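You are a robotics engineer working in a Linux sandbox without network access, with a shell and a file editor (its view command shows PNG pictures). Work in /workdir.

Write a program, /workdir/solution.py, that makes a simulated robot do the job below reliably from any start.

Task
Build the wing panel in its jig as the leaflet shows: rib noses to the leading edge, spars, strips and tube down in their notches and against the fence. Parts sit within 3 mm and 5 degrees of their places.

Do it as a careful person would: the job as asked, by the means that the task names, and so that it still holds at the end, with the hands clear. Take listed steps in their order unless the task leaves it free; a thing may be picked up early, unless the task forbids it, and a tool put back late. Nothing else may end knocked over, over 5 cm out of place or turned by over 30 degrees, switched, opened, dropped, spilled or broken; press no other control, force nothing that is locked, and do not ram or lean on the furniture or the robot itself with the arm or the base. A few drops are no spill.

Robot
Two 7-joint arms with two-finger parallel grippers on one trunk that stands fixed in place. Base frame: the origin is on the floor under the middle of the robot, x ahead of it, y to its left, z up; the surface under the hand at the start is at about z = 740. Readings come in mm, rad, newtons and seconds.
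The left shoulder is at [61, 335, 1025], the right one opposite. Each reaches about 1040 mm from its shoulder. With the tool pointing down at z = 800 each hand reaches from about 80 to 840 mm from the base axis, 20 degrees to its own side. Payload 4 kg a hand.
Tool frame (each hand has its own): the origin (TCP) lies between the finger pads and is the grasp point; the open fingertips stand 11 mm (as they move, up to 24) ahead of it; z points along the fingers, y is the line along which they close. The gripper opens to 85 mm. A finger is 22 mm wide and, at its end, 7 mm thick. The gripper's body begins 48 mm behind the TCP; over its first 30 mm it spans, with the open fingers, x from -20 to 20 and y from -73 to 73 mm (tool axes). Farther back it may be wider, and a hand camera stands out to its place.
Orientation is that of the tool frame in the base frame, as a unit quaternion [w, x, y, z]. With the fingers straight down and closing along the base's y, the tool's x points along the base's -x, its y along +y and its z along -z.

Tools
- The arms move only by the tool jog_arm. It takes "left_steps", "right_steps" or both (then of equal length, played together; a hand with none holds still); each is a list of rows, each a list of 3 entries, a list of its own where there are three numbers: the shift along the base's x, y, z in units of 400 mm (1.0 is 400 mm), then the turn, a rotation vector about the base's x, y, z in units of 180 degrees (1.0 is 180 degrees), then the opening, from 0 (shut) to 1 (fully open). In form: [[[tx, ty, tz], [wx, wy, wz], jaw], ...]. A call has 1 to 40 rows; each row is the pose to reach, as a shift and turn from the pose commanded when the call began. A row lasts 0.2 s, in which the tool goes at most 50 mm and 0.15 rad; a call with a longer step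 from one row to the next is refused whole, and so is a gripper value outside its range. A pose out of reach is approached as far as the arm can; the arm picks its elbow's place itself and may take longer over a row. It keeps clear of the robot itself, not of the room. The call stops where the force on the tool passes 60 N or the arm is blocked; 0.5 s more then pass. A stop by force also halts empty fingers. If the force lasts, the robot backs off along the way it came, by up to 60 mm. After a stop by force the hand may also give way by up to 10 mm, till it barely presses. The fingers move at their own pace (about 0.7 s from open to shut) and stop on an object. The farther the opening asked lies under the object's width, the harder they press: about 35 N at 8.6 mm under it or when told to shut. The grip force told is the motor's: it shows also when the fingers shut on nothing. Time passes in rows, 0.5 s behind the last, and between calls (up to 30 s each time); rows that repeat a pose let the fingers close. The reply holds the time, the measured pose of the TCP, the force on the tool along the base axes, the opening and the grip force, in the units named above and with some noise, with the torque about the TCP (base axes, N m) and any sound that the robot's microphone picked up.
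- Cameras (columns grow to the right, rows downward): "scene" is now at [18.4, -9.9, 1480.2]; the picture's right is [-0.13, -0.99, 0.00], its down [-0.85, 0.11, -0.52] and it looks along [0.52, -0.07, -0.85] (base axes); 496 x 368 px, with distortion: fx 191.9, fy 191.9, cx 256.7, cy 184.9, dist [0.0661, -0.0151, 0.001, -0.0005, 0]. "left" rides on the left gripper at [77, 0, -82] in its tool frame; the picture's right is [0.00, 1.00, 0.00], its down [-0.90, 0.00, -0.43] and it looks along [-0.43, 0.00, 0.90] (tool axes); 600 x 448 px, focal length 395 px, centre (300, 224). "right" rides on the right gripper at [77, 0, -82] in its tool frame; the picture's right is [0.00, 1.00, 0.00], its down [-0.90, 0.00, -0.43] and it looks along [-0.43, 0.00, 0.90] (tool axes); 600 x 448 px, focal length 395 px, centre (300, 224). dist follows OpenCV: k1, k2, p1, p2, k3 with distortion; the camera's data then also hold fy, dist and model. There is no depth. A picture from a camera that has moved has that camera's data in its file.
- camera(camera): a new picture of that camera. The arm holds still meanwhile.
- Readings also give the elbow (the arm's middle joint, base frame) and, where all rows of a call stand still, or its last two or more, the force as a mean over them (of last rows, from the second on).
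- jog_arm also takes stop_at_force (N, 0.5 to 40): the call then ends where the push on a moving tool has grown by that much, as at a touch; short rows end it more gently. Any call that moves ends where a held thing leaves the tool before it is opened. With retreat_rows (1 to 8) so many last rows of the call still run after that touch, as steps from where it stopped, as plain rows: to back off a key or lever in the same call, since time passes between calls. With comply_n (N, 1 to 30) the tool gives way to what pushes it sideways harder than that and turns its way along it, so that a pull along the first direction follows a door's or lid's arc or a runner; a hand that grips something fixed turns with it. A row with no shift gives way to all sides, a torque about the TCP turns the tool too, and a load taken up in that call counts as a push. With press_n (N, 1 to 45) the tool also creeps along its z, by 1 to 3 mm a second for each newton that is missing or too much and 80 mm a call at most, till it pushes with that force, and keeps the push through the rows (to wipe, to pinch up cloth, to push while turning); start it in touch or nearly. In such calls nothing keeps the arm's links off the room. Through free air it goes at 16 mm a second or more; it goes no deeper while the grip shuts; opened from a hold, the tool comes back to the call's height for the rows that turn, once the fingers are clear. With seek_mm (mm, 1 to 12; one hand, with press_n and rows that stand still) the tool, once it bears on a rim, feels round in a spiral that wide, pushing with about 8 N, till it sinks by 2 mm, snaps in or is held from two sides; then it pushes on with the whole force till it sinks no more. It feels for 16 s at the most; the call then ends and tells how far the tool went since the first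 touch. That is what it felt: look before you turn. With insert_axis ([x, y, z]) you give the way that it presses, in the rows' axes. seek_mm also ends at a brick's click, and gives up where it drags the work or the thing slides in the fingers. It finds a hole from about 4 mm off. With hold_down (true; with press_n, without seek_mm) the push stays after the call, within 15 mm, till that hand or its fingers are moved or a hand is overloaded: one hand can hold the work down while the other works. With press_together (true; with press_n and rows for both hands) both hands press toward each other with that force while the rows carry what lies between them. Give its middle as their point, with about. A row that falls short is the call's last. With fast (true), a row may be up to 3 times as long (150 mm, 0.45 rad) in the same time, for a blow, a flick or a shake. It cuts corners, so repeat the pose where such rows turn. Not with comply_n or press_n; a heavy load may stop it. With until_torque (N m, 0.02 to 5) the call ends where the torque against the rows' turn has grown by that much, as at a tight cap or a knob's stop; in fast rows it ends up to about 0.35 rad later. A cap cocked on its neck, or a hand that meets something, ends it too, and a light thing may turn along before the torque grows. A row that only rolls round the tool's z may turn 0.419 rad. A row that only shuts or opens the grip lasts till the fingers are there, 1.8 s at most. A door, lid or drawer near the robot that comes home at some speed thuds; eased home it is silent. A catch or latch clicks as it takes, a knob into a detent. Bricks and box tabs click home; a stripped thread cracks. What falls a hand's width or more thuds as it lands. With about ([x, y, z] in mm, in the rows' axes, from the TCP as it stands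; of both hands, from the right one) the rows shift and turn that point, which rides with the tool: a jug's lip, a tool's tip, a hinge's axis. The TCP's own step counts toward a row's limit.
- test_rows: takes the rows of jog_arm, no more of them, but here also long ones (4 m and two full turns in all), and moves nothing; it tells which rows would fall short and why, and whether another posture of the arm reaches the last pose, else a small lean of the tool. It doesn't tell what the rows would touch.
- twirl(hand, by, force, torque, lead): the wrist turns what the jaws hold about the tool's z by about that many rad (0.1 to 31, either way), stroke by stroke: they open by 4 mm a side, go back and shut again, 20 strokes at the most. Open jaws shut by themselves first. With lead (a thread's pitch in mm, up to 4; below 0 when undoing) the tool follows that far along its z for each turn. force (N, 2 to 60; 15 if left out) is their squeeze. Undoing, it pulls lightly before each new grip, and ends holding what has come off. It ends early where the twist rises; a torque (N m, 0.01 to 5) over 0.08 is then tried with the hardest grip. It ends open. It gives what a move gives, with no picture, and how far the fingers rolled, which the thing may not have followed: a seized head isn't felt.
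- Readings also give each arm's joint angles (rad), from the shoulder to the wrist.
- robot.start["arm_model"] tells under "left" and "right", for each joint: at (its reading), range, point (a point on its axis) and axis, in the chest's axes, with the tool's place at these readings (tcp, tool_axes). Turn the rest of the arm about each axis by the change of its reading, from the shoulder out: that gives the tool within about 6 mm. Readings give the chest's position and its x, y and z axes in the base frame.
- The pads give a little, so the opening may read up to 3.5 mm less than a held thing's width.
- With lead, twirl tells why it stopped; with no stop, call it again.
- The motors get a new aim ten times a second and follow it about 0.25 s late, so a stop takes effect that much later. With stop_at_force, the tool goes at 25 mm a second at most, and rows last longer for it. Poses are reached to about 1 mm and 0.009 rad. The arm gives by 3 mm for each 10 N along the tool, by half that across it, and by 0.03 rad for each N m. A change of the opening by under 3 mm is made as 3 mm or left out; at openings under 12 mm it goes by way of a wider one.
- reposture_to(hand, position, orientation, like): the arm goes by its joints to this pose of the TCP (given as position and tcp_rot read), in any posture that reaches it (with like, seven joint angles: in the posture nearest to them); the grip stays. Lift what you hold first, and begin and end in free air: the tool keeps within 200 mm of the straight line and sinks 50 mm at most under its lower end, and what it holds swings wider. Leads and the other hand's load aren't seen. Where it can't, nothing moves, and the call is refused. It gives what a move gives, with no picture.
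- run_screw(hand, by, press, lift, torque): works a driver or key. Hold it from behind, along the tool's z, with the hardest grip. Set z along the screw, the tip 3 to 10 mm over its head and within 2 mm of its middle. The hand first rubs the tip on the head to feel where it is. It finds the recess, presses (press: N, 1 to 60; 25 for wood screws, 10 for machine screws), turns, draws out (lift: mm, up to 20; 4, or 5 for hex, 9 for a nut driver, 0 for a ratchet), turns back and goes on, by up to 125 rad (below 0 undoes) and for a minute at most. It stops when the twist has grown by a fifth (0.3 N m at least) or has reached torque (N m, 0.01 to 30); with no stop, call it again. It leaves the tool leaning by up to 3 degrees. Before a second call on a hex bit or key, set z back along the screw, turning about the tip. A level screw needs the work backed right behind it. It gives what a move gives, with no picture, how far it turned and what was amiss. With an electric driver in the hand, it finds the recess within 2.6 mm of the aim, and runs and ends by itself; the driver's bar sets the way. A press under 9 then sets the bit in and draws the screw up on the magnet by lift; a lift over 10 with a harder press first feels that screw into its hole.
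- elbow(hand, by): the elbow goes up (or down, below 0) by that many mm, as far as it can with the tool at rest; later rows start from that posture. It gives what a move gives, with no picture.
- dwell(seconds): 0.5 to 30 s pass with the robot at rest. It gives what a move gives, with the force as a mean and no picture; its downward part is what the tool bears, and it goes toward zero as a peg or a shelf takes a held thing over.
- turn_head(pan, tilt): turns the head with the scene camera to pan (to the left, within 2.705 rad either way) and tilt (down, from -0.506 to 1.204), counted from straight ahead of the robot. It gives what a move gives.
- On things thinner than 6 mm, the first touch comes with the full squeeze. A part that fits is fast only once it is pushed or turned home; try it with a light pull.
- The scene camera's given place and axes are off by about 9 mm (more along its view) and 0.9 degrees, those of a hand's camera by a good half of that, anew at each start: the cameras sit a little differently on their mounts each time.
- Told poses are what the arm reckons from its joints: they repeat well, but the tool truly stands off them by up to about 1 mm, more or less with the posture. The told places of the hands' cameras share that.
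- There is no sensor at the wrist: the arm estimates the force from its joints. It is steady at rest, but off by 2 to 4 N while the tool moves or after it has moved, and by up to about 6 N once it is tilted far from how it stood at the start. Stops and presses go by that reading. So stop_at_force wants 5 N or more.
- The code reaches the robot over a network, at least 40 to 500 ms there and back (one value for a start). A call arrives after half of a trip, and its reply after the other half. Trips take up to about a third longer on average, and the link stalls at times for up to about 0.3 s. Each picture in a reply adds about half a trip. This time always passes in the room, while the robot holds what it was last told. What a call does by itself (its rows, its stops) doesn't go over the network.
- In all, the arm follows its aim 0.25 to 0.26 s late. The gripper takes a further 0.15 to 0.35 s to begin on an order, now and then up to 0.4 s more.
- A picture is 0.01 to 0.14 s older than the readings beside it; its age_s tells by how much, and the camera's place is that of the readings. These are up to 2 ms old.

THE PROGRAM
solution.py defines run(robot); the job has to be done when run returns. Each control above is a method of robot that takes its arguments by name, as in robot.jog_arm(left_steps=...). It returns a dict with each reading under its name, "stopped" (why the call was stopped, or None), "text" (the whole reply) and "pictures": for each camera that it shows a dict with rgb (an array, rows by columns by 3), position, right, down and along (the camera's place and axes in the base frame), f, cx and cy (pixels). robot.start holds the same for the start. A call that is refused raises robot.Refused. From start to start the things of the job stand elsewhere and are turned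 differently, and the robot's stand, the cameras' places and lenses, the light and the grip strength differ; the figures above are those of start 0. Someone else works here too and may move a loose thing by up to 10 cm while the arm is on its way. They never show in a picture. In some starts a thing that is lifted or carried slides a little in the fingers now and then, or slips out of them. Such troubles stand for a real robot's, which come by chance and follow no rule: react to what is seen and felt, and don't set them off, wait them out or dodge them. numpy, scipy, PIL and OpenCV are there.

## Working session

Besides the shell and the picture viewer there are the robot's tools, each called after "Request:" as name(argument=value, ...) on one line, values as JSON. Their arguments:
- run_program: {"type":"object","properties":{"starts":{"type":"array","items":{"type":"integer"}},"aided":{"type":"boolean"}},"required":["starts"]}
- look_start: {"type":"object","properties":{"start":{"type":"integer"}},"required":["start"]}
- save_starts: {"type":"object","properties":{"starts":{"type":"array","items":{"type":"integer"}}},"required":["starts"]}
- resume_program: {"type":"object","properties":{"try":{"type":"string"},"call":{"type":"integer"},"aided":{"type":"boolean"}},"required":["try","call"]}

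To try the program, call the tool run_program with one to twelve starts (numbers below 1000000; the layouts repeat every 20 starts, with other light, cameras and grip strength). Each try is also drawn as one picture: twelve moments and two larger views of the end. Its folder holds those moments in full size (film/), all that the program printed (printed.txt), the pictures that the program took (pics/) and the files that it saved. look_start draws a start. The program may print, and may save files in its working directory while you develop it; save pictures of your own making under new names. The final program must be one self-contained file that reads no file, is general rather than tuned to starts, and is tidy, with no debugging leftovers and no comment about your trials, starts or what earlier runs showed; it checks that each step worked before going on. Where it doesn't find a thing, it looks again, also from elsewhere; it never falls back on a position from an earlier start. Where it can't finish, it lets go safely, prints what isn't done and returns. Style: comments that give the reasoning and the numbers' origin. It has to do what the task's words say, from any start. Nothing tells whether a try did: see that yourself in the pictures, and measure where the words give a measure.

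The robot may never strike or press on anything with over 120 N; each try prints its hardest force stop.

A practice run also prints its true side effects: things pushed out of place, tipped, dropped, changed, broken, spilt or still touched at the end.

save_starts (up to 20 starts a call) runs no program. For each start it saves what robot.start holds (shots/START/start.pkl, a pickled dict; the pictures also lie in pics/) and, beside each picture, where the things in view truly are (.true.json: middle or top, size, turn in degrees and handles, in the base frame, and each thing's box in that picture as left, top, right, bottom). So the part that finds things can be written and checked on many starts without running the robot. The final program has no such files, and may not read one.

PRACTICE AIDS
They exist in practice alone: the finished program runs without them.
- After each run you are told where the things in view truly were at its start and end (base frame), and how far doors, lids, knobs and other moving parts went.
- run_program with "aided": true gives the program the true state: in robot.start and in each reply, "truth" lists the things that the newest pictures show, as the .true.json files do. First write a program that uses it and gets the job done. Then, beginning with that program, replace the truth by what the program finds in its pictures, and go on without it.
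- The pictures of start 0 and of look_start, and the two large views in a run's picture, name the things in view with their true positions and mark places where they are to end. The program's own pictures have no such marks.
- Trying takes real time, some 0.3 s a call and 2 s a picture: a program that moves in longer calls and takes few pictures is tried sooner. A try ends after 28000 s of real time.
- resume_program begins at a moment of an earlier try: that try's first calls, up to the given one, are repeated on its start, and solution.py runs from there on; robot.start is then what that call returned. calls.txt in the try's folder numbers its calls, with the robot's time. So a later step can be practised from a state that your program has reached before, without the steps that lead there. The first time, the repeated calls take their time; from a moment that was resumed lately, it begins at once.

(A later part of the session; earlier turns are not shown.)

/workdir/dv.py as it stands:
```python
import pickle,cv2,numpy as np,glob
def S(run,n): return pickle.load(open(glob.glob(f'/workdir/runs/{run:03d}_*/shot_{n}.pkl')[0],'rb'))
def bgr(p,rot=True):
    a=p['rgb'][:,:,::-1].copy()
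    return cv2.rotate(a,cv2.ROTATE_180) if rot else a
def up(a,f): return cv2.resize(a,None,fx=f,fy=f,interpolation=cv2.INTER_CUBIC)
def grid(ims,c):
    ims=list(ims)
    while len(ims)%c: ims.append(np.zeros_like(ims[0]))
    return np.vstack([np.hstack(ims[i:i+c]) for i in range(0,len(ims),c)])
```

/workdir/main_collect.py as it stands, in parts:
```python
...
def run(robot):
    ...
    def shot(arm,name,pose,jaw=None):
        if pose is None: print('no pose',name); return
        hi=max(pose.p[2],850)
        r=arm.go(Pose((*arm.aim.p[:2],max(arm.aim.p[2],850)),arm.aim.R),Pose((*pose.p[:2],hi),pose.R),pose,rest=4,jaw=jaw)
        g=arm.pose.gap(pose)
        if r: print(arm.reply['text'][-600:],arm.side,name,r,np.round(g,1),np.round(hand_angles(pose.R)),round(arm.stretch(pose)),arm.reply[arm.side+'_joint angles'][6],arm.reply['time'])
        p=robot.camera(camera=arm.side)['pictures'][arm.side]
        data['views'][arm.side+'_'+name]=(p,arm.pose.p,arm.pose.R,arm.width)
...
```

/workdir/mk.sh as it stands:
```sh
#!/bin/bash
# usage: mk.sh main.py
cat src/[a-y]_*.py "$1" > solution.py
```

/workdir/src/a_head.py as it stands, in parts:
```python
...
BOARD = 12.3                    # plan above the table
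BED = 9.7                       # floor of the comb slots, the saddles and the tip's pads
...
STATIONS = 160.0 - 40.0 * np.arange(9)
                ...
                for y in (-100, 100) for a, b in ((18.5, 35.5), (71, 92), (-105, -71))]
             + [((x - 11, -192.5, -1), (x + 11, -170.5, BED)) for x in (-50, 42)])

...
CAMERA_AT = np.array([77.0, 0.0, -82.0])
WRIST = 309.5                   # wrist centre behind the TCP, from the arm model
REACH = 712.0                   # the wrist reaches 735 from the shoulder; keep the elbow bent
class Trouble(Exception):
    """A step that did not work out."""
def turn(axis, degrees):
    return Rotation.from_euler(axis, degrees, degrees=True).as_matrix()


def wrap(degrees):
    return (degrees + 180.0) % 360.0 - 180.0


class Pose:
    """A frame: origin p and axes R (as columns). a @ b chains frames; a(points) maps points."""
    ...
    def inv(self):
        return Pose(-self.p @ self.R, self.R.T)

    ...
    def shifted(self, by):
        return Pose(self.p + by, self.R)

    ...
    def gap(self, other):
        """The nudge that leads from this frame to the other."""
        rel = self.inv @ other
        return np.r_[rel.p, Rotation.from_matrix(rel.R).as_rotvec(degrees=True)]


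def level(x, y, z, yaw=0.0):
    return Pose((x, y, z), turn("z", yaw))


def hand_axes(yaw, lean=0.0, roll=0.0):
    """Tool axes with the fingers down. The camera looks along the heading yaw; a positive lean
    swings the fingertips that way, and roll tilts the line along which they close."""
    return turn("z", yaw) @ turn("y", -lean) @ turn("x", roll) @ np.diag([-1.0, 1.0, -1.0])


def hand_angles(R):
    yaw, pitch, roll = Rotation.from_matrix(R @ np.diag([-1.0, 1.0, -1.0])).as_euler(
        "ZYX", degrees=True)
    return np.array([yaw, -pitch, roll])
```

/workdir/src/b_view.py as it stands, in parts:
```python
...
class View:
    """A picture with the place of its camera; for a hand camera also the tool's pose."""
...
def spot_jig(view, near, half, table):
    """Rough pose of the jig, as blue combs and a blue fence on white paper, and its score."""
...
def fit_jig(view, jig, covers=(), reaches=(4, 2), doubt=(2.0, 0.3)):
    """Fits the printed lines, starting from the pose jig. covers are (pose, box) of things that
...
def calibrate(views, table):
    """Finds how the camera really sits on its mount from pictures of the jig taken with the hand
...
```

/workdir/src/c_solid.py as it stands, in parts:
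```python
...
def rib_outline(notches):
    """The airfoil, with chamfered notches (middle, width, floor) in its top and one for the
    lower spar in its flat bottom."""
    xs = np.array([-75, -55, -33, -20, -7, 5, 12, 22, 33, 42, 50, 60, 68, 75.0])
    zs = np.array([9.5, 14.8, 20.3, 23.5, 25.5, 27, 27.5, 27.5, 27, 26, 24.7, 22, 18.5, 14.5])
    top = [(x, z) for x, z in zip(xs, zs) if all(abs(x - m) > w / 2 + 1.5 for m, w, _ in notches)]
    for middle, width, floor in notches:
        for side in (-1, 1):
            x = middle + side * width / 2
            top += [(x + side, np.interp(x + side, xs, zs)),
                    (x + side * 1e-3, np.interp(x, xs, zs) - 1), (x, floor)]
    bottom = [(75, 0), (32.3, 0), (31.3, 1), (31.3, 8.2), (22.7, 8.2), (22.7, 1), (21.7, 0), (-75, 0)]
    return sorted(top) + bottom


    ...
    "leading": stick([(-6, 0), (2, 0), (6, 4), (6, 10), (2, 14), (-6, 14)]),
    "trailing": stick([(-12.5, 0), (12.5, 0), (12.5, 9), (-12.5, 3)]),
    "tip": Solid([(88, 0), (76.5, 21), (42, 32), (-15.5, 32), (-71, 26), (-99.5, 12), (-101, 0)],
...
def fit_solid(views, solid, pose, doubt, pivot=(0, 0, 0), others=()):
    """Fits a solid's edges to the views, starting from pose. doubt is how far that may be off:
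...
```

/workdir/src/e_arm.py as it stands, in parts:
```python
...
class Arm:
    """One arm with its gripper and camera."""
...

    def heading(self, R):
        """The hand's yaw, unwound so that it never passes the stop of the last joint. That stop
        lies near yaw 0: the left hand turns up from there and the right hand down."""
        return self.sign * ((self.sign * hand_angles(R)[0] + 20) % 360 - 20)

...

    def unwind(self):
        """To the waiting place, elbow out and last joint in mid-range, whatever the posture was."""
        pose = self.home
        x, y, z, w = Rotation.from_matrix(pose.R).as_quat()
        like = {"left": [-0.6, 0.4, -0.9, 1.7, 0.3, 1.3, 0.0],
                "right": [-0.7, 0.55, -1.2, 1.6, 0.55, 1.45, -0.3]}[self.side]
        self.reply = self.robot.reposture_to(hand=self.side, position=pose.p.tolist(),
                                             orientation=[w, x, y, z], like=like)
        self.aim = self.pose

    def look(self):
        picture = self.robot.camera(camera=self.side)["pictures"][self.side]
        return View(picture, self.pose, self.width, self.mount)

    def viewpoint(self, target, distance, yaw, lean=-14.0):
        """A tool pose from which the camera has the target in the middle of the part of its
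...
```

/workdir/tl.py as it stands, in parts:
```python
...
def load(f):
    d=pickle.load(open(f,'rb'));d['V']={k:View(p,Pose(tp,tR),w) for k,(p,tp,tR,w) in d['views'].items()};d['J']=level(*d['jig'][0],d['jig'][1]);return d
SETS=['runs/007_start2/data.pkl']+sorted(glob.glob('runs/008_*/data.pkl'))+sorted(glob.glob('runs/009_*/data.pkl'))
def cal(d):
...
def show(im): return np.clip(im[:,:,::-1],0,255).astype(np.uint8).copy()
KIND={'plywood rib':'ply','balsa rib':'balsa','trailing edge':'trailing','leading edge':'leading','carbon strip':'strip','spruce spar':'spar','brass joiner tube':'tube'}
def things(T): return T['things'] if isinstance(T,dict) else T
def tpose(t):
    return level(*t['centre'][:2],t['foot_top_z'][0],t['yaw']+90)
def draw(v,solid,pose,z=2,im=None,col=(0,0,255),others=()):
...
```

View /workdir/v/a.png

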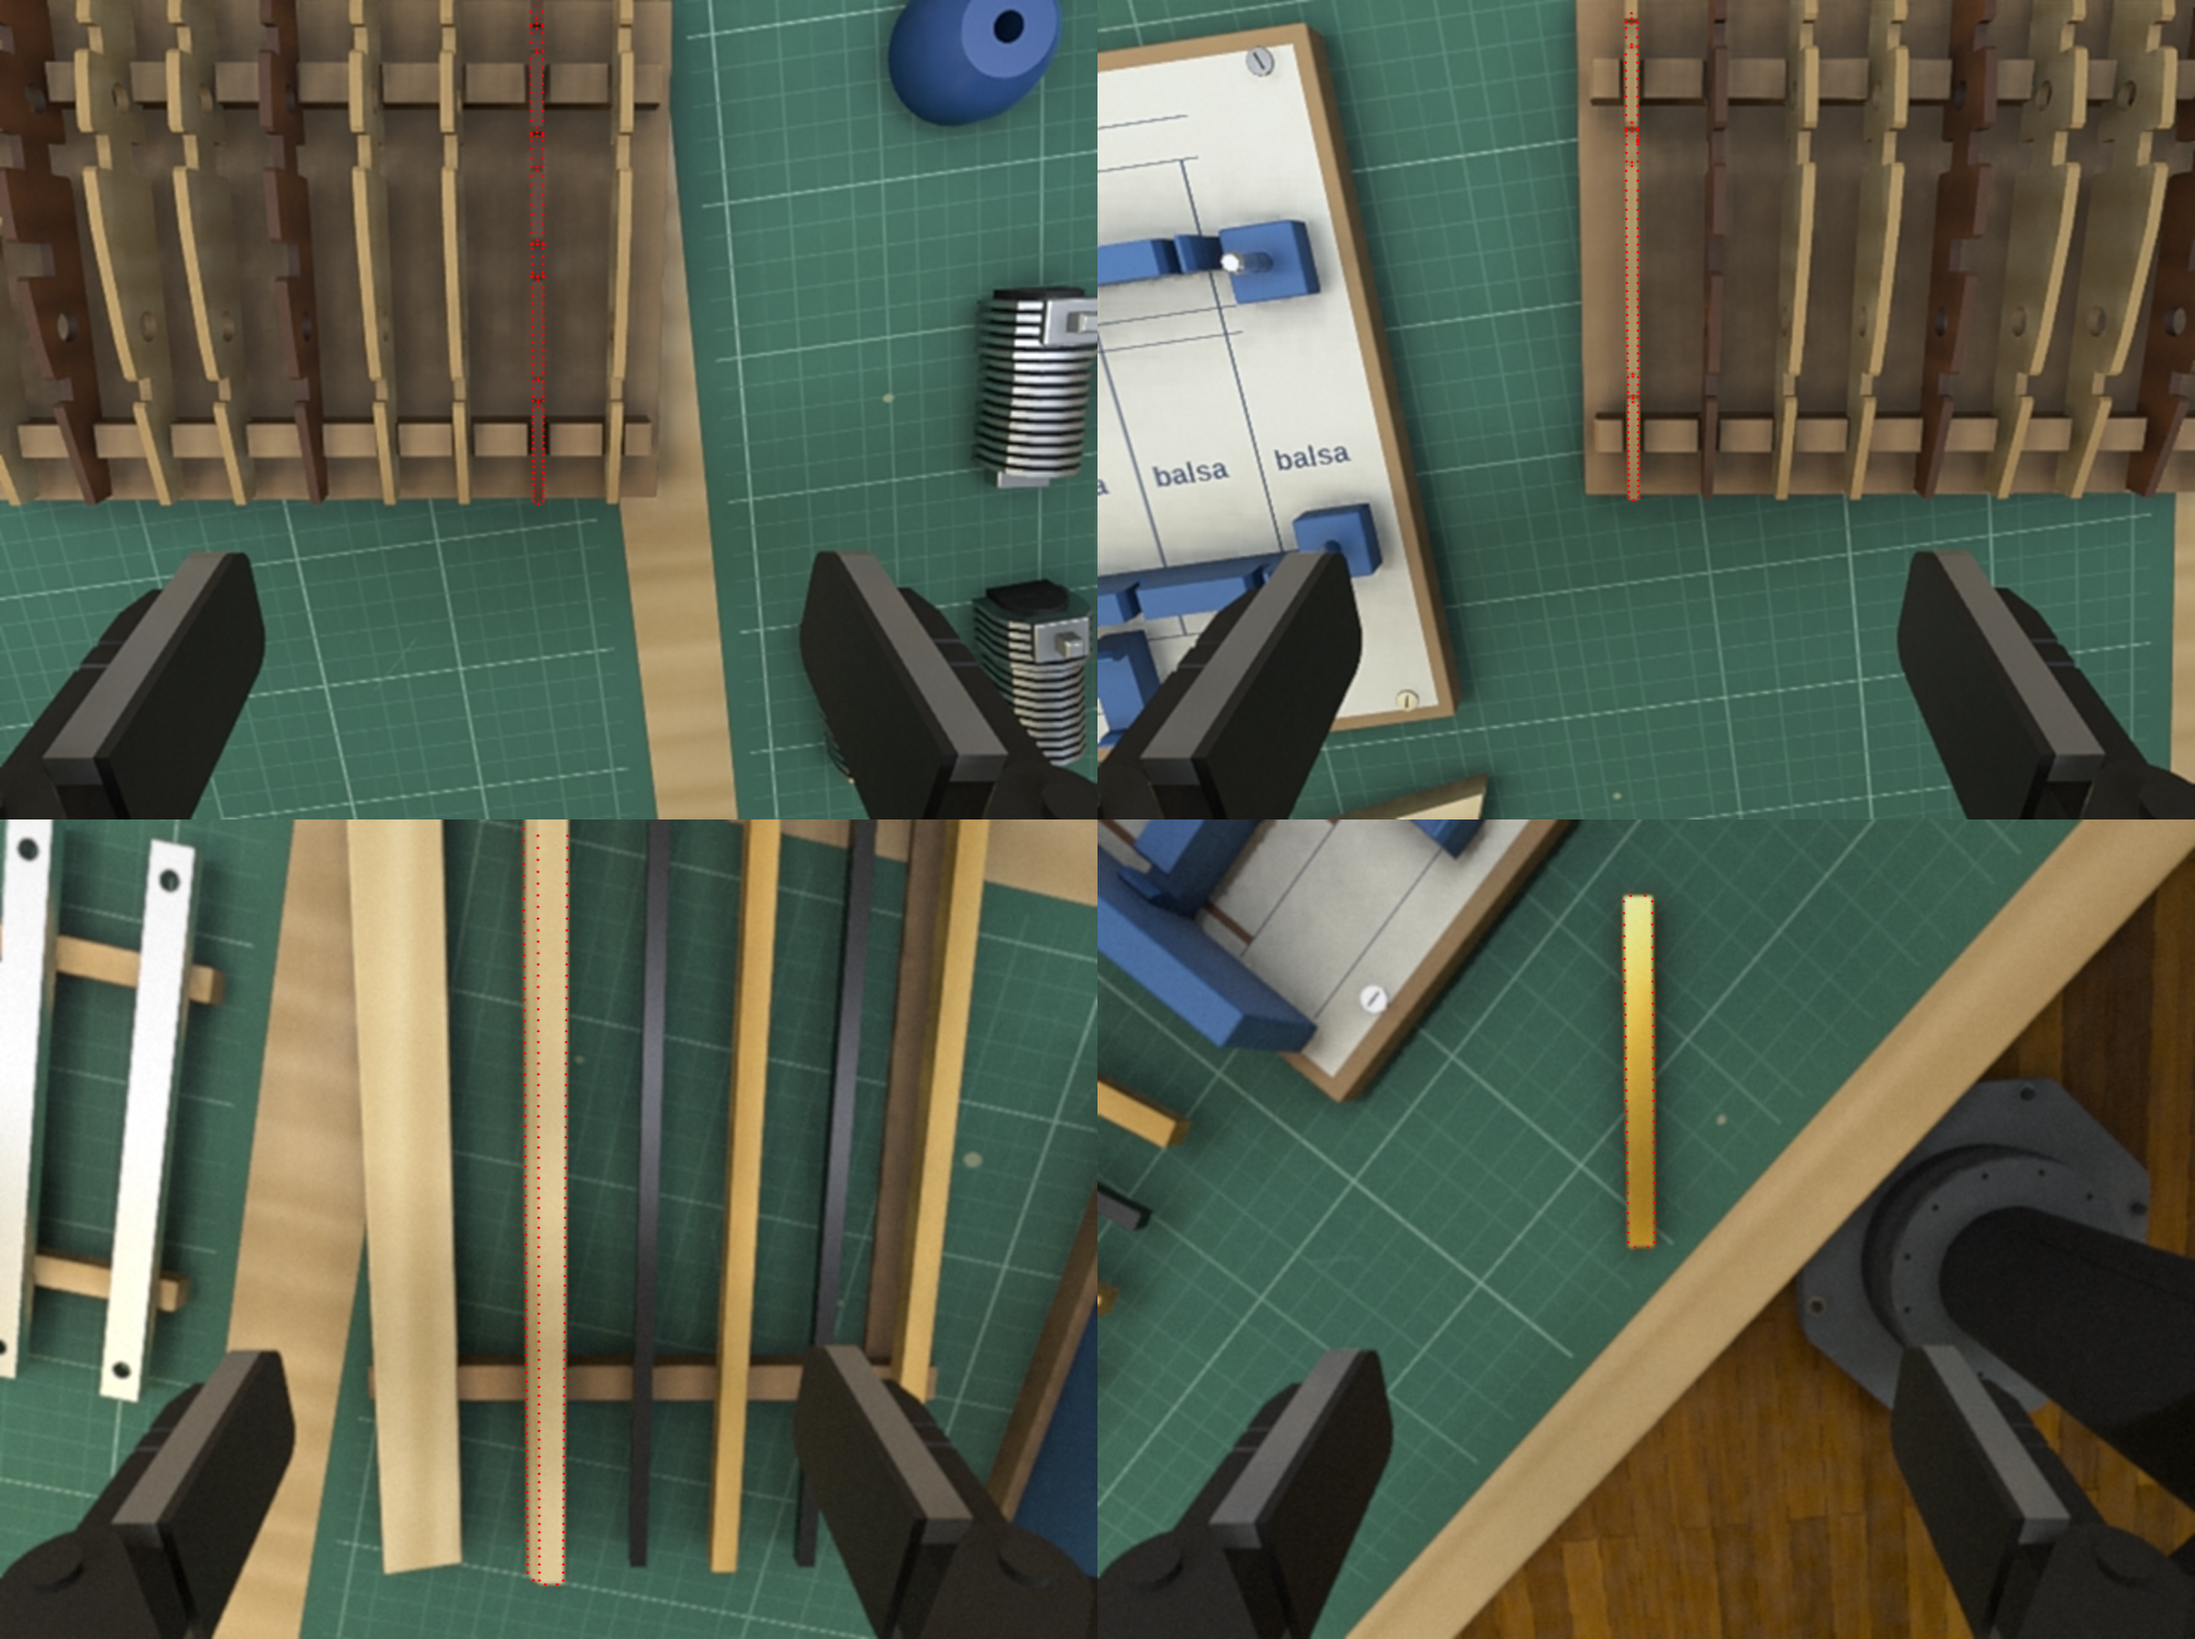

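```bash
cd /workdir && python3 - <<'EOF'
s=open('/workdir/src/e_arm.py').read()
a=s.index("    def heading(self, R):")
b=s.index("    def unwind(self):")
s=s[:a]+'''    def twist(self, pose):
        """About where the last joint stands (degrees). It is at zero when the camera looks back
        at the shoulder, give or take 22 degrees for the elbow that stands out to the side."""
        wrist = pose((0, 0, -WRIST)) - self.shoulder
        middle = np.degrees(np.arctan2(wrist[1], wrist[0])) + 180 - 22 * self.sign
        return wrap(hand_angles(pose.R)[0] - middle), middle

    def angles(self, pose):
        """Yaw, lean and roll, the yaw unwound so that no turn passes the last joint's stop."""
        return np.r_[sum(self.twist(pose)), hand_angles(pose.R)[1:]]

    def reaches(self, pose, reach=REACH):
        """The wrist is neither too far nor folded up, and the last joint is off its stops."""
        stretch = np.linalg.norm(pose((0, 0, -WRIST)) - self.shoulder)
        return 290 < stretch < reach and abs(self.twist(pose)[0]) < 155

    def go(self, *waypoints, jaw=None, pace=45.0, rest=0, stop=None):
        """Straight lines through the waypoints at pace mm a row, then rest rows standing still.
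        With stop (N) it halts at a touch. Returns why the robot stopped early, or None."""
        self.jaw = self.jaw if jaw is None else jaw
        path, last = [], self.aim
        for goal in waypoints:
            a, b = self.angles(last), self.angles(goal)
            # A row may turn 0.15 rad (8.6 degrees) at the most.
            count = int(max(1, np.ceil(np.linalg.norm(goal.p - last.p) / pace),
                            np.ceil(np.abs(b - a).sum() / 8.0)))
            path += [Pose(last.p + (goal.p - last.p) * t, hand_axes(*(a + (b - a) * t)))
                     for t in np.arange(1, count + 1) / count]
            last = goal
        path += [last] * rest
        extra = {} if stop is None else {"stop_at_force": stop}
        for first in range(0, len(path), 40):
            start, chunk = self.aim, path[first:first + 40]
            rows = [[((pose.p - start.p) / 400).tolist(),
                     (Rotation.from_matrix(pose.R @ start.R.T).as_rotvec() / np.pi).tolist(),
                     self.jaw / 85.0] for pose in chunk]
            self.reply = self.robot.jog_arm(**{self.side + "_steps": rows}, **extra)
            self.aim = chunk[-1]
            miss = self.pose.gap(self.aim)
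            if self.reply["stopped"] and stop is not None and len(waypoints) == 1:
                # After a touch the commanded pose stays on the line, as far as the tool got.
                way = (last.p - start.p) / max(np.linalg.norm(last.p - start.p), 1e-6)
                self.aim = Pose(start.p + way * ((self.pose.p - start.p) @ way), start.R)
            elif self.reply["stopped"] or max(np.linalg.norm(miss[:3]) / 8,
                                              np.linalg.norm(miss[3:]) / 2) > 1:
                self.aim = self.pose
            else:
                continue
            return self.reply["stopped"] or "fell short"
        return None

    def move(self, *waypoints, **how):
        """As go, through free air, where nothing should stop the arm."""
        stopped = self.go(*waypoints, **how)
        if stopped:
            raise Trouble(f"the {self.side} arm did not get there: {stopped}")

    def grip(self, opening):
        """Sets the fingers; a row that does nothing else lasts till they are there."""
        self.go(self.aim, jaw=opening, rest=2)

    def settle(self, goal, yaw_within=0.3, tries=6):
        """The arm leaves out steps under about 1 mm and 0.5 degrees, so it lands a little off, and
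        differently each time that it comes from farther away. Come again till it is close."""
        self.move(goal, rest=1)
        for _ in range(tries):
            off = self.pose.p - goal.p
            spin = Rotation.from_matrix(self.pose.R @ goal.R.T).as_rotvec(degrees=True)
            if np.abs(off).max() < 0.65 and abs(spin[2]) < yaw_within and np.abs(spin).max() < 0.45:
                break
            # Half of the miss is taken for a lasting offset of the commanded pose.
            self.aim = Pose(self.aim.p + off / 2,
                            Rotation.from_rotvec(spin / 2, degrees=True).as_matrix() @ self.aim.R)
            self.move(Pose(goal.p + (0, 0, 4), turn("z", 1.3) @ goal.R), goal)

'''+s[b:]
open('/workdir/src/e_arm.py','w').write(s)
s=open('/workdir/src/a_head.py').read()
s=s.replace("WRIST = 309.5 ","FINGERTIP = 24.0                # ahead of the TCP with the fingers nearly shut\nWRIST = 309.5 ")
s=s.replace("for x in (-50, 42)])","for x in (-48, 42)])")
open('/workdir/src/a_head.py','w').write(s)
EOF
cat > main_aid.py <<'EOF'

import pickle
KIND={'plywood rib':'ply','balsa rib':'balsa','trailing edge':'trailing','leading edge':'leading','carbon strip':'strip','spruce spar':'spar','brass joiner tube':'tube'}
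REST={'ply':16,'balsa':16,'spar':12,'strip':12,'leading':12,'trailing':12,'tube':0,'tip':0}
WIDTH={'ply':3,'balsa':3,'spar':8,'strip':6,'leading':12,'trailing':25,'tube':8,'tip':28}
class Part:
    def __init__(s,name,kind,place,spots,toe):
        s.name,s.kind,s.place,s.spots,s.toe=name,kind,place,spots,toe
        s.solid=SOLIDS[kind]; s.rib=kind in('ply','balsa'); s.stick=not s.rib and kind!='tip'
BAYS=[(0,y) for y in (20,60,100)]
def parts():
    y=0.75
    return ([Part('lower spar','spar',level(27,y,BED),BAYS[:2],1.0)]
      +[Part(f'rib {k+1}','ply' if k<3 else 'balsa',level(0,Y,BED),[(13,0)],23.5 if k==0 else 17) for k,Y in enumerate(STATIONS)]
      +[Part('LE','leading',level(81.5,y,BED),BAYS[:2],-1),Part('TE','trailing',level(-88,y,BED),BAYS[:2],-2),
        Part('tube','tube',level(-1,115.75,BED+13),[(0,-15.75)],1.5),
        Part('tip','tip',level(-3,-181.5,BED),[(-55,1)],6),
        Part('top spar','spar',level(27,y,BED+19.7),BAYS,-2),
        Part('front strip','strip',level(55,y,BED+17.3),BAYS,-2),Part('rear strip','strip',level(-38,y,BED+13.3),BAYS,-2)])
def run(robot):
    np.set_printoptions(precision=2,suppress=True,linewidth=170)
    arms={s:Arm(robot,s) for s in ('left','right')}
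    rough,sc=spot_jig(View(robot.start['pictures']['scene']),(550,0),(350,550),740)
    data={'views':[],'j7':[]}
    def look(arm,tag,**kw):
        rep=robot.camera(camera=arm.side); p=rep['pictures'][arm.side]
        T=rep.get('truth'); T=T['things'] if isinstance(T,dict) else T
        data['views'].append(dict(tag=tag,side=arm.side,pic=p,tp=arm.pose.p,tR=arm.pose.R,width=arm.width,mount=arm.mount,truth=T,jig=(arm.jig.p,arm.jig.R),**kw))
        data['j7'].append((arm.side,arm.twist(arm.pose)[0],arm.reply[arm.side+'_joint angles'][6],hand_angles(arm.pose.R)))
        return View(p,arm.pose,arm.width,arm.mount),T
    def fly(arm,pose,low=None,**kw):
        z=rough.p[2]+95
        arm.move(Pose((*arm.aim.p[:2],max(arm.aim.p[2],z)),arm.aim.R),Pose((*pose.p[:2],max(pose.p[2],z)),pose.R),pose,**kw)
    for a in arms.values(): a.unwind()
    for arm in (arms['right'],arms['left']):
        s=arm.sign; views=[]; arm.jig=rough
        for x,y,d,yaw,lean,jaw in [(0,s*40,260,180,-25,85),(-10,s*60,220,-s*90,20,20),(-20,s*80,220,180,15,20),(-10,s*60,220,s*90,-35,85)]:
            pose=arm.viewpoint(rough((x,y,0)),d,yaw,lean)
            fly(arm,pose,rest=4,jaw=jaw)
            views.append((look(arm,'cal')[0],rough))
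        arm.mount,arm.jig,e=calibrate(views,740)
        print(arm.side,arm.mount,arm.jig.p,round(arm.jig.yaw,2),round(e,2))
        fly(arm,arm.viewpoint(rough((-20,s*340,0)),450,180,-25),rest=4); look(arm,'wide')
        fly(arm,arm.viewpoint(rough((-180,s*100,0)),450,180,-25),rest=4); look(arm,'front')
        fly(arm,arm.home)
    T0=robot.start['truth']; T0=T0['things'] if isinstance(T0,dict) else T0
    tips=[t for v in data['views'] for t in v['truth'] or [] if 'tip' in t['name']]
    print('tip',tips[:1])
    stock=[(KIND[t['name']],level(*t['centre'][:2],0,t['yaw']+90)) for t in T0 if t['name'] in KIND]
    stock.sort(key=lambda kp:abs(kp[1].p[1]-rough.p[1]))
    placed=[]; last=None
    try:
      for part in parts():
        if part.kind=='tip': continue
        arm=arms['left' if part.stick else 'right']
        if last and last is not arm: fly(last,last.home)
        last=arm
        i=[k for k,_ in stock].index(part.kind); pose=stock.pop(i)[1]
        table=arm.jig.p[2]-BOARD
        pose.p[2]=table+REST[part.kind]
        if part.kind=='tube' and abs(wrap(pose.yaw+90-170))>90: pose=pose@level(0,0,0,180)
        flip=180 if abs(wrap(pose.yaw+(90 if part.stick else 180)-180))>100 else 0
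        heading=(90 if part.stick else 180)+flip
        fly(arm,arm.viewpoint(pose((0,0,10)),215,pose.yaw+heading,-14),rest=4,jaw=WIDTH[part.kind]+10)
        view,T=look(arm,part.name+' before',kind=part.kind,pose=(pose.p,pose.R))
        near=[t for t in T if KIND.get(t['name'])==part.kind]
        if min([np.linalg.norm(t['centre'][:2]-pose.p[:2]) for t in near]+[999])>3: print('MOVED?',pose.p,near)
        found,share=fit_solid([view],part.solid,pose,(6,6,0,0,0,3))
        print(f"{arm.reply['time']:.0f}",part.name,'found',pose.gap(found)[[0,1,5]],share)
        pose=found
        place=arm.jig@part.place
        cands=sorted(((abs(l)+12*n,l,sp) for n,sp in enumerate(part.spots) for l in range(-40,41,2)),key=lambda c:c[0])
        for _,lean,spot in cands:
            R=hand_axes(heading,lean)
            rise=11*abs(np.sin(np.radians(lean)))*(0.3 if part.stick and part.kind!='tube' else 1)
            G=Pose(np.array([*spot,part.toe+rise])-FINGERTIP*R[:,2],R)
            if all(arm.reaches(P.shifted((0,0,50))@G,720) for P in (pose,place)): break
        else: raise Trouble('reach')
        g=pose@G
        fly(arm,g.shifted((0,0,30))); arm.settle(g.shifted((0,0,30)))
        r=arm.go(g,pace=5,stop=10)
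        arm.grip(0)
        held=arm.pose.inv@pose
        print('  lean',lean,spot,'pick',r,G.inv.gap(held),arm.width,arm.reply[arm.side+'_gripper_force'],arm.force)
        held=Pose(held.p,G.inv.R); c=held((*spot,part.toe+4)); held=held.shifted((0,-c[1],0))
        look(arm,part.name+' gripped',kind=part.kind,held=(held.p,held.R))
        r=arm.go(arm.aim.shifted((0,0,15)),pace=5)
        up=arm.aim.shifted((0,0,rough.p[2]+62-(arm.aim@held).p[2]))
        r=arm.go(up,rest=2)
        if r: print('  LIFT',r)
        look(arm,part.name+' lifted',kind=part.kind,held=(held.p,held.R))
        def tool(P): return arm.jig@P@held.inv
        def at(x,y,z): return tool(level(x,y,z))
        X,Y,Z=part.place.p
        if part.stick:
            way=at(-62,Y-5,62)
            r=arm.go(Pose((way.p[0],*up.p[1:]),up.R),way,pace=30)
            if r: print('  CARRY',r)
            arm.settle(at(-62,Y-5,30))
            r=arm.go(at(-62,Y+5,30),pace=0.6,stop=5)
            touch=(arm.jig.inv@arm.pose@held).p
            print('  fence',bool(r),touch[1]-Y-0.75,arm.force)
            if r: held=held@Pose((0,Y+0.75-touch[1],0))
            arm.go(arm.aim.shifted((0,-3,0)),at(-62,Y-2,48),at(X,Y,48))
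        else:
            r=arm.go(at(X,Y,62),pace=30)
            if r: print('  CARRY',r)
        hover=44
        arm.settle(at(X,Y,hover),0.15); arm.go(arm.aim,rest=2)
        view,T=look(arm,part.name+' hover',kind=part.kind,held=(held.p,held.R))
        P,share=fit_solid([view],part.solid,arm.pose@held,(2.5,0,0,0,0,1) if part.stick else (3,2.5,0,0,0,1),pivot=(*spot,0))
        J,sj=fit_jig(view,arm.jig,[(P,part.solid.box)]+[(arm.jig@q.place,q.solid.box) for q in placed])
        print('  inhand',(arm.pose@held).gap(P)[[0,1,5]],share,'jig',arm.jig.gap(J),round(sj,2),arm.width)
        held=arm.pose.inv@P
        if sj>0.5: arm.jig=level(*J(part.place.p*(1,1,0)),J.yaw)@Pose(-part.place.p*(1,1,0))
        mouth={'rib':22}.get(part.name[:3],42 if part.stick else 30)
        arm.settle(at(X,Y,mouth),0.12 if part.stick else 0.25)
        print('  settled',part.place.gap(arm.jig.inv@arm.pose@held))
        r=arm.go(at(X,Y,Z-1.5),pace=2,stop=8)
        print('  down',bool(r),part.place.gap(arm.jig.inv@arm.pose@held),arm.force,arm.width)
        if part.name=='rib 1': arm.go(arm.aim.shifted((0,0,1)))
        arm.grip(WIDTH[part.kind]+5)
        r=arm.go(arm.aim.shifted((0,0,12)),pace=4); r=arm.go(arm.aim.shifted((0,0,45)),rest=3)
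        view,T=look(arm,part.name+' after',kind=part.kind)
        want=arm.jig@part.place
        near=sorted([t for t in T if KIND.get(t['name'])==part.kind],key=lambda t:np.linalg.norm(t['centre']-want.p))[:1]
        for t in near: print('  TRUTH',np.r_[t['centre'][:2],t['foot_top_z'][0]]-want.p,t['yaw'],t['tilt'],t['foot_top_z'])
        placed.append(part)
      fly(last,last.home)
      arm=arms['right']
      for y in (0,-150):
        fly(arm,arm.viewpoint(rough((0,y,0)),260,180,-20),rest=4,jaw=85); look(arm,'end')
      fly(arm,arm.home)
    finally:
        pickle.dump(data,open('data.pkl','wb'))
EOF
./mk.sh main_aid.py && python3 -c "import solution"
```

```text
(no output)
```

Request:
run_program(starts=[0], aided=true)

```text
start 0: the program ran to its end; ended at 622 s after 440 calls; force stops 0; side effects: none; picture: runs/012_start0/film.png
truly, at the start (base frame, mm): plywood rib middle [519.0, -417.0, 769.0], turned -99.0 degrees; plywood rib middle [540.0, -281.0, 769.0], turned -99.0 degrees; plywood rib middle [529.0, -349.0, 769.0], turned -99.0 degrees; balsa rib middle [543.0, -258.0, 769.0], turned -99.0 degrees; balsa rib middle [536.0, -304.0, 769.0], turned -99.0 degrees; balsa rib middle [533.0, -326.0, 769.0], turned -99.0 degrees; balsa rib middle [526.0, -372.0, 769.0], turned -99.0 degrees; balsa rib middle [523.0, -394.0, 769.0], turned -99.0 degrees; balsa rib middle [516.0, -440.0, 769.0], turned -99.0 degrees; trailing edge middle [565.0, 375.0, 756.0], turned 0.0 degrees; leading edge middle [566.0, 333.0, 759.0], turned 0.0 degrees; carbon strip middle [566.0, 301.0, 755.0], turned 0.0 degrees; spruce spar middle [566.0, 272.0, 756.0], turned 0.0 degrees; carbon strip middle [566.0, 243.0, 755.0], turned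 0.0 degrees; spruce spar middle [566.0, 214.0, 756.0], turned 0.0 degrees; brass joiner tube middle [318.0, 36.0, 744.0], turned 83.0 degrees
truly, at the end (base frame, mm): plywood rib middle [467.0, 4.0, 782.0], turned -20.0 degrees; plywood rib middle [509.0, 142.0, 772.0], turned -98.0 degrees; plywood rib middle [507.0, 116.0, 775.0], turned -90.0 degrees; balsa rib middle [512.0, 41.0, 772.0], turned 94.0 degrees; balsa rib middle [507.0, -4.0, 775.0], turned -90.0 degrees; balsa rib middle [544.0, -57.0, 772.0], turned 0.0 degrees; balsa rib middle [507.0, -83.0, 780.0], turned -93.0 degrees; balsa rib middle [508.0, -124.0, 780.0], turned -92.0 degrees; balsa rib middle [506.0, -165.0, 775.0], turned -90.0 degrees; trailing edge middle [418.0, -6.0, 766.0], turned -90.0 degrees; leading edge middle [651.0, -11.0, 746.0], turned -100.0 degrees; carbon strip middle [467.0, -5.0, 787.0], turned -91.0 degrees; spruce spar middle [535.0, -58.0, 777.0], turned -24.0 degrees; carbon strip middle [484.0, -204.0, 777.0], turned -64.0 degrees; spruce spar middle [533.0, -5.0, 766.0], turned -90.0 degrees; brass joiner tube middle [503.0, 85.0, 770.0], turned 86.0 degrees
 [-0.84 -0.   -0.13] [0.87 0.  ] jig [-0.06  0.44 -0.14  0.04  0.07 -0.05] 1.0 12.0
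  settled [-0.52  0.63 32.21 -0.    0.16 -0.07]
  down False [-0.11 -0.2   0.13 -0.08  0.08 -0.15] [-1.5 -0.1  6.1] 12.0
  TRUTH [ 1.42 -2.22  0.29] -90.0 0 [762.0, 776.0]
421 TE found [1.43 1.05 0.13] [0.97 1.  ]
  lean 0 (0, 20) pick None [-0.21  0.5  -0.02  0.11 -0.11 -0.1 ] 24.9 34.7 [-0.3 -0.9  1.7]
  fence True -0.5797393806798752 [ 0.5 -3.5 -0.2]
  inhand [-0.91 -0.   -0.24] [0.86 0.  ] jig [-0.11 -0.48 -0.05  0.03  0.09  0.04] 1.0 24.9
  settled [ 0.41  0.41 32.14  0.08 -0.08  0.03]
  down False [-0.02 -0.32 -0.13  0.    0.    0.03] [-0.5 -0.2  3.7] 24.9
  TRUTH [ 1.03 -2.09  0.2 ] -90.0 0 [762.0, 771.0]
456 tube found [-1.23  1.37 -0.52] [1. 1.]
  lean 0 (0, -15.75) pick None [ 0.15 -0.04  0.42  0.08  0.09  0.02] 8.0 35.0 [-1.4 -0.9  1.2]
  fence True -0.6266788049182423 [-1.  -1.8  0.6]
  inhand [-0.01 -0.   -0.88] [0.27 0.75] jig [ 0.03 -0.11 -0.32  0.26  0.1  -0.01] 0.98 8.0
  settled [ 0.21 -0.03 19.19 -0.08  0.08  0.04]
  down False [ 0.35 -0.17 -0.14 -0.16 -0.    0.04] [0.1 0.3 3. ] 8.0
  TRUTH [ 0.79 -1.83 -0.02] 91.0 0 [775.0, 783.0]
490 top spar found [1.16 1.41 0.14] [1. 1.]
  lean 0 (0, 20) pick None [ 0.22 -0.34  0.36 -0.11  0.    0.03] 8.0 34.7 [-1.4 -1.1  1.3]
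  fence True -0.46065007671299796 [-0.3  0.1  2.1]
  inhand [-0.8   0.   -0.17] [1. 0.] jig [ 0.17  0.4  -0.03 -0.11  0.12  0.07] 0.88 8.0
  settled [ 0.07  0.41 12.84 -0.    0.32  0.03]
  down True [-0.32 -1.14  5.07 -0.41  0.08 -0.21] [-0.2 -1.2  0.6] 8.0
  TRUTH [-0.17 -1.21 -0.63] -90.0 6 [781.0, 802.0]
525 front strip found [1.3 0.6 0.1] [0.95 1.  ]
  lean 0 (0, 20) pick None [-0.18  0.06  0.27 -0.11  0.   -0.13] 6.1 33.6 [-1.4 -0.3  0.3]
  fence True -1.2231214697187873 [-2.1 -1.5  0.9]
  inhand [-0.68  0.    0.03] [0.83 0.  ] jig [-0.15  0.09 -0.09 -0.02  0.19 -0.04] 0.65 6.1
  settled [ 1.22  0.21 16.33 -0.08 -0.24  0.18]
  down True [ 3.62  0.11 15.82 -0.08 -0.57  0.42] [-1.2 -2.   3.9] 6.1
  TRUTH [ 2.98 -3.25 -0.96] -91.0 7 [778.0, 817.0]
567 rear strip found [1.22 1.28 0.17] [0.86 1.  ]
  lean 0 (0, 20) pick None [ 0.52  0.13 -0.18  0.11 -0.    0.17] 6.1 33.4 [-1.7 -0.2  1.5]
  fence True -1.5457295793987633 [ 0.  -2.7  2.3]
  inhand [-0.93  0.    0.1 ] [0.69 0.  ] jig [ 0.15 -0.44  0.29 -0.21  0.11 -0.01] 0.81 6.1
  settled [ 0.21 -0.12 19.38  0.08  0.08  0.02]
  down True [ 0.61 -0.82 10.28  0.08  0.08  0.02] [-0.7  1.   2.7] 6.1
  TRUTH [-0.17 -1.93 -1.32] -91.0 10 [774.0, 800.0]
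```

```bash
cd /workdir && cut -c1-170 runs/012_start0/printed.txt | head -68
```

```text
right [ 0.25  2.41 -3.71  0.22  0.55  0.16] [506.62  -5.6  752.69] 0.01 0.79
left [-2.55 -2.66 -2.03  0.14  0.37 -0.2 ] [505.    -3.47 752.08] -0.06 0.4
tip []
88 lower spar found [1.22 1.22 0.15] [1. 1.]
  lean 0 (0, 20) pick None [0.42 0.52 0.18 0.   0.   0.15] 8.0 34.7 [-1.7 -1.7  1.2]
  fence True -1.0789633537734957 [-0.6 -2.2  0.2]
  inhand [-0.88  0.   -0.07] [0.98 0.  ] jig [ 0.13 -0.3   0.21 -0.08  0.08 -0.02] 1.0 8.0
  settled [-0.08  0.34 31.86 -0.08  0.08 -0.06]
  down False [-0.   -0.03  2.33  0.   -0.16 -0.15] [-3.6  0.2  9. ] 8.0
  TRUTH [ 0.86 -1.93  0.04] -90.0 0 [762.0, 770.0]
132 rib 1 found [-0.06 -0.98  0.39] [0.91 0.9 ]
  lean 0 (13, 0) pick None [-0.41  0.32  0.22  0.11  0.12  0.11] 3.2 30.2 [0.  0.1 0.5]
  inhand [ 0.8  -0.27  0.58] [0.98 0.83] jig [ 0.69 -0.16  0.29 -0.1  -0.06  0.05] 1.0 3.2
  settled [-0.33 -0.48 12.14 -0.11  0.12 -0.06]
  down False [ 0.67 -2.    1.01 -0.23  0.    0.05] [-1.1 -5.2  4.9] 3.2
  TRUTH [-1.13  1.76 -0.41] -90.0 0 [762.0, 789.0]
163 rib 2 found [ 0.58 -1.18  0.32] [0.9  0.89]
  lean 0 (13, 0) pick None [ 0.35  0.51  0.38  0.12 -0.11  0.04] 2.9 29.5 [ 0.9  0.3 -0.2]
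  inhand [0.28 0.06 0.26] [1.   0.71] jig [-0.06 -0.02  0.15 -0.11 -0.05  0.  ] 1.0 3.2
  settled [ 0.2   0.24 12.43 -0.11 -0.11 -0.15]
  down False [ 0.29  0.34  0.11 -0.12 -0.23 -0.15] [-1.4 -0.1  5.1] 3.2
  TRUTH [-1.11  0.78 -0.33] -90.0 0 [762.0, 789.0]
190 rib 3 found [-0.27 -1.26  0.38] [0.9  0.85]
  lean 0 (13, 0) pick None [ 0.31  0.3  -0.02  0.02 -0.23 -0.02] 3.2 29.9 [-0.2 -0.9  1.7]
  inhand [0.46 0.11 0.19] [0.97 0.87] jig [-0.42 -0.07  0.21 -0.02 -0.01 -0.02] 0.99 3.2
  settled [ 0.6   0.   12.56 -0.11  0.    0.04]
  down False [ 0.6   0.   -0.14 -0.11  0.    0.04] [-0.4 -0.3  3.5] 3.2
  TRUTH [-0.77  0.86 -0.51] -90.0 0 [762.0, 789.0]
220 rib 4 found [ 0.5  -1.12  0.35] [1.   0.84]
  lean 0 (13, 0) pick None [-0.32 -0.16  0.11  0.    0.    0.3 ] 3.2 30.0 [-0.4 -0.1 -0.4]
  inhand [0.28 0.04 0.33] [1.   0.89] jig [ 0.09  0.03 -0.11 -0.03 -0.03  0.  ] 0.88 3.2
  settled [ 0.14  0.23 12.48  0.23 -0.23 -0.17]
  down False [ 0.46  0.23  0.    0.23 -0.12 -0.17] [-2.4 -0.6  3.6] 3.2
  TRUTH [-0.89  0.82 -0.38] -90.0 0 [762.0, 789.0]
246 rib 5 found [ 0.22 -0.67  0.35] [1.   0.77]
  lean 0 (13, 0) pick None [-0.42 -0.66  0.64 -0.13  0.22  0.3 ] 3.2 30.4 [-0.9 -0.7  0.8]
  inhand [ 0.48 -0.18  0.29] [0.97 0.73] jig [-0.12 -0.18  0.03 -0.03  0.03 -0.02] 0.93 3.2
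  settled [ 0.11 -0.08 11.95 -0.   -0.34 -0.2 ]
  down False [ 0.29  0.52  0.02 -0.   -0.46 -0.2 ] [-1.3 -2.1  4. ] 3.2
  TRUTH [-0.8   2.   -0.41] -90.0 0 [762.0, 789.0]
271 rib 6 found [-0.07 -1.56  0.37] [1.   0.77]
  lean 0 (13, 0) pick None [ 0.29 -0.36  0.31  0.    0.    0.09] 3.2 30.0 [0.6 0.8 0.2]
  inhand [0.17 0.23 0.41] [0.97 0.86] jig [-0.25  0.17 -0.04 -0.03  0.02  0.  ] 1.0 3.2
  settled [ 0.16  0.52 12.17  0.11 -0.23  0.03]
  down False [ 0.27 -0.08 -0.01 -0.   -0.11  0.15] [-2.4 -1.5  5.3] 3.2
  TRUTH [-0.57  0.83 -0.39] -90.0 0 [762.0, 789.0]
298 rib 7 found [ 0.05 -0.94  0.4 ] [1.   0.84]
  lean 0 (13, 0) pick None [-0.15  0.1   0.62 -0.01  0.11 -0.  ] 3.2 30.4 [1.1 0.2 1. ]
  inhand [ 0.22 -0.19  0.33] [0.97 0.9 ] jig [ 0.04 -0.15  0.14 -0.06  0.    0.01] 1.0 3.2
  settled [-0.38  0.22 12.07  0.11 -0.11  0.06]
  down False [ 0.48  0.24  0.02 -0.   -0.34  0.06] [-0.9 -1.3  5.1] 3.2
  TRUTH [-0.64  1.98 -0.62] -90.0 0 [762.0, 789.0]
324 rib 8 found [-0.53 -1.58  0.37] [1.   0.77]
  lean 0 (13, 0) pick None [-0.2   0.16  0.37  0.1   0.24 -0.14] 3.2 29.9 [-0.6 -1.6  2.1]
  inhand [ 0.6  -0.03  0.08] [1.   0.91] jig [-0.03 -0.15 -0.39 -0.01 -0.   -0.01] 1.0 3.2
  settled [-0.43 -0.52 11.99  0.11 -0.11  0.05]
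  down False [-0.06  0.2   0.04 -0.   -0.34  0.05] [-1.4 -1.3  5.2] 2.9
  TRUTH [-0.61  1.13 -0.26] -90.0 0 [762.0, 789.0]
350 rib 9 found [-0.48 -1.32  0.33] [1.   0.89]
  lean 0 (13, 0) pick None [ 0.32 -0.14  0.18  0.11  0.12 -0.06] 3.2 30.4 [-0.1  0.7  0.4]
  inhand [0.55 0.27 0.18] [0.97 0.93] jig [-0.1   0.28 -0.2   0.07  0.02 -0.02] 1.0 3.2
  settled [ 0.29  0.09 12.38 -0.   -0.11 -0.17]
  down False [-0.01 -0.1  -0.02 -0.11 -0.11 -0.17] [-2.9  0.5  4.8] 3.2
  TRUTH [-0.47  0.85  0.12] -90.0 0 [762.0, 789.0]
384 LE found [1.23 1.42 0.14] [0.97 1.  ]
  lean 0 (0, 20) pick None [ 0.39  0.26  0.32  0.11 -0.    0.02] 12.0 35.2 [-1.  -2.1 -0.1]
  fence True -0.6910891466972195 [ 0.3 -4.1  0.9]
  inhand [-0.84 -0.   -0.13] [0.87 0.  ] jig [-0.06  0.44 -0.14  0.04  0.07 -0.05] 1.0 12.0
```

View /workdir/runs/012_start0/film.png

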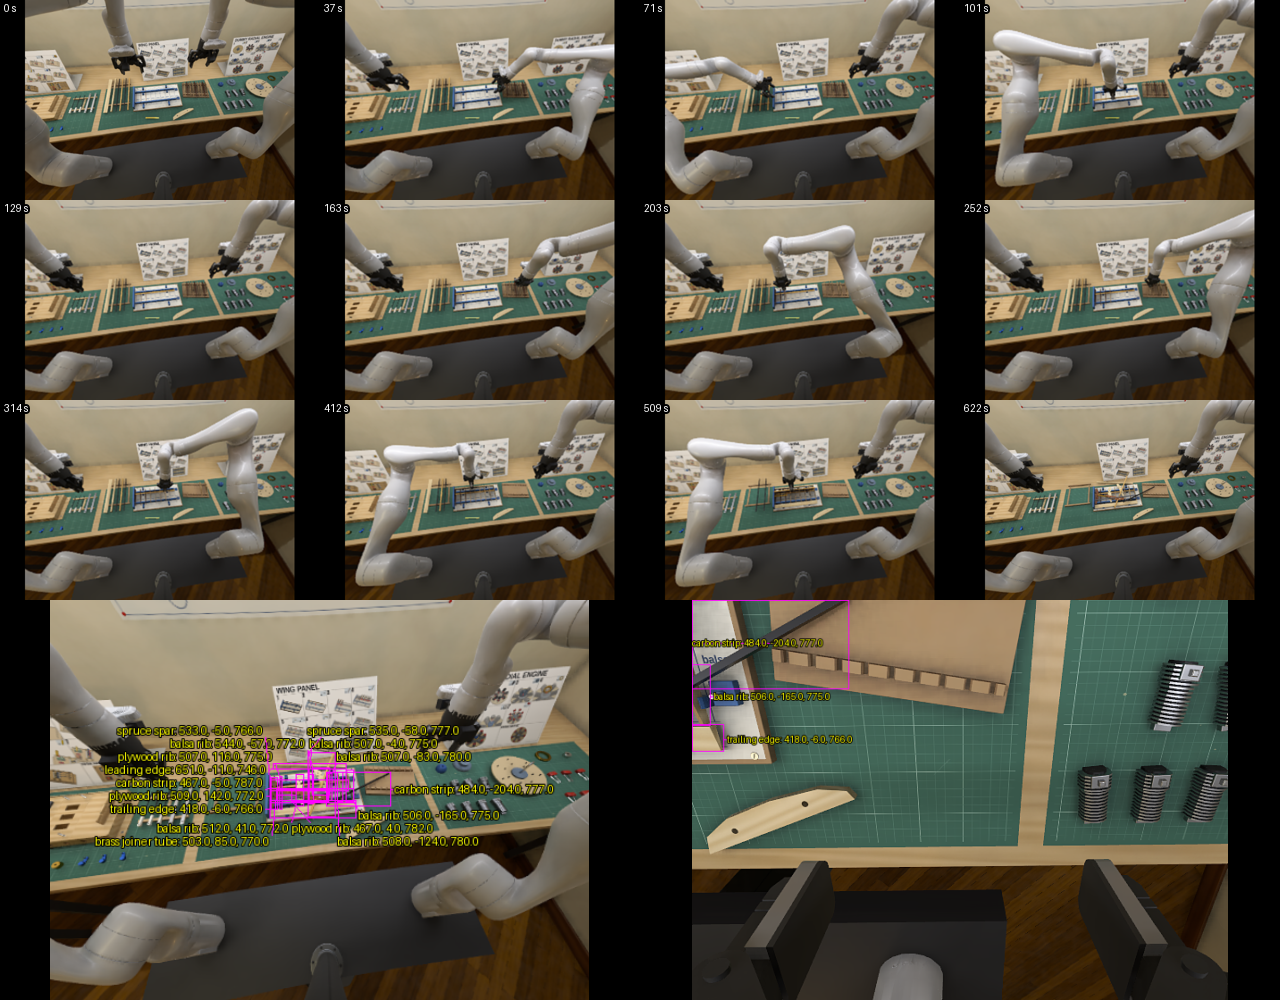

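```bash
cd /workdir && cat >> tl.py <<'EOF'
def ld(run):
    d=pickle.load(open(glob.glob(f'/workdir/runs/{run:03d}_*/data.pkl')[0] if isinstance(run,int) else run,'rb'))
    for r in d['views']:
        r['v']=View(r['pic'],Pose(r['tp'],r['tR']),r['width'],r['mount']); r['J']=Pose(*r['jig'])
    return d
def sheet(d,tags,c=3,f='v/a.png',z=1):
    ims=[cv2.putText(show(r['v'].rgb),r['tag'],(5,20),0,0.7,(0,0,255),2) for t in tags for r in d['views'] if r['tag']==t]
    cv2.imwrite(f,up(grid(ims,c),z))
EOF
python3 -c "
from tl import *
d=ld(12)
sheet(d,['rib 1 hover','rib 1 after','rib 2 hover','tube hover','tube after','top spar hover','top spar after','front strip after','rear strip after'])
print([(s,round(t),round(np.degrees(j))) for s,t,j,a in d['j7'][:40:2]])
"; tail -22 runs/012_start0/calls.txt | cut -c1-150
```

```text
[('right', -73, -98), ('right', -48, -49), ('right', -20, -32), ('left', 73, -97), ('left', 48, -48), ('left', 20, -30), ('left', 40, -67), ('left', 36, -52), ('left', -34, 18), ('right', -37, -56), ('right', -69, -66), ('right', -32, -61), ('right', -29, -46), ('right', -67, -67), ('right', -20, -40), ('right', -63, -68), ('right', -46, -71), ('right', -39, -53), ('right', -61, -67), ('right', -34, -52)]
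419 593.4 s jog_arm
420 594.3 s jog_arm
421 595.3 s jog_arm
422 596.2 s jog_arm
423 597.4 s jog_arm
424 597.4 s camera
425 598.6 s jog_arm
426 599.6 s jog_arm
427 600.6 s jog_arm
428 601.6 s jog_arm
429 602.6 s jog_arm
430 604.9 s jog_arm
431 606.4 s jog_arm
432 607.6 s jog_arm
433 608.9 s jog_arm
434 609.0 s camera
435 612.4 s jog_arm
436 617.0 s jog_arm
437 617.0 s camera
438 619.6 s jog_arm
439 619.7 s camera
440 622.1 s jog_arm
```

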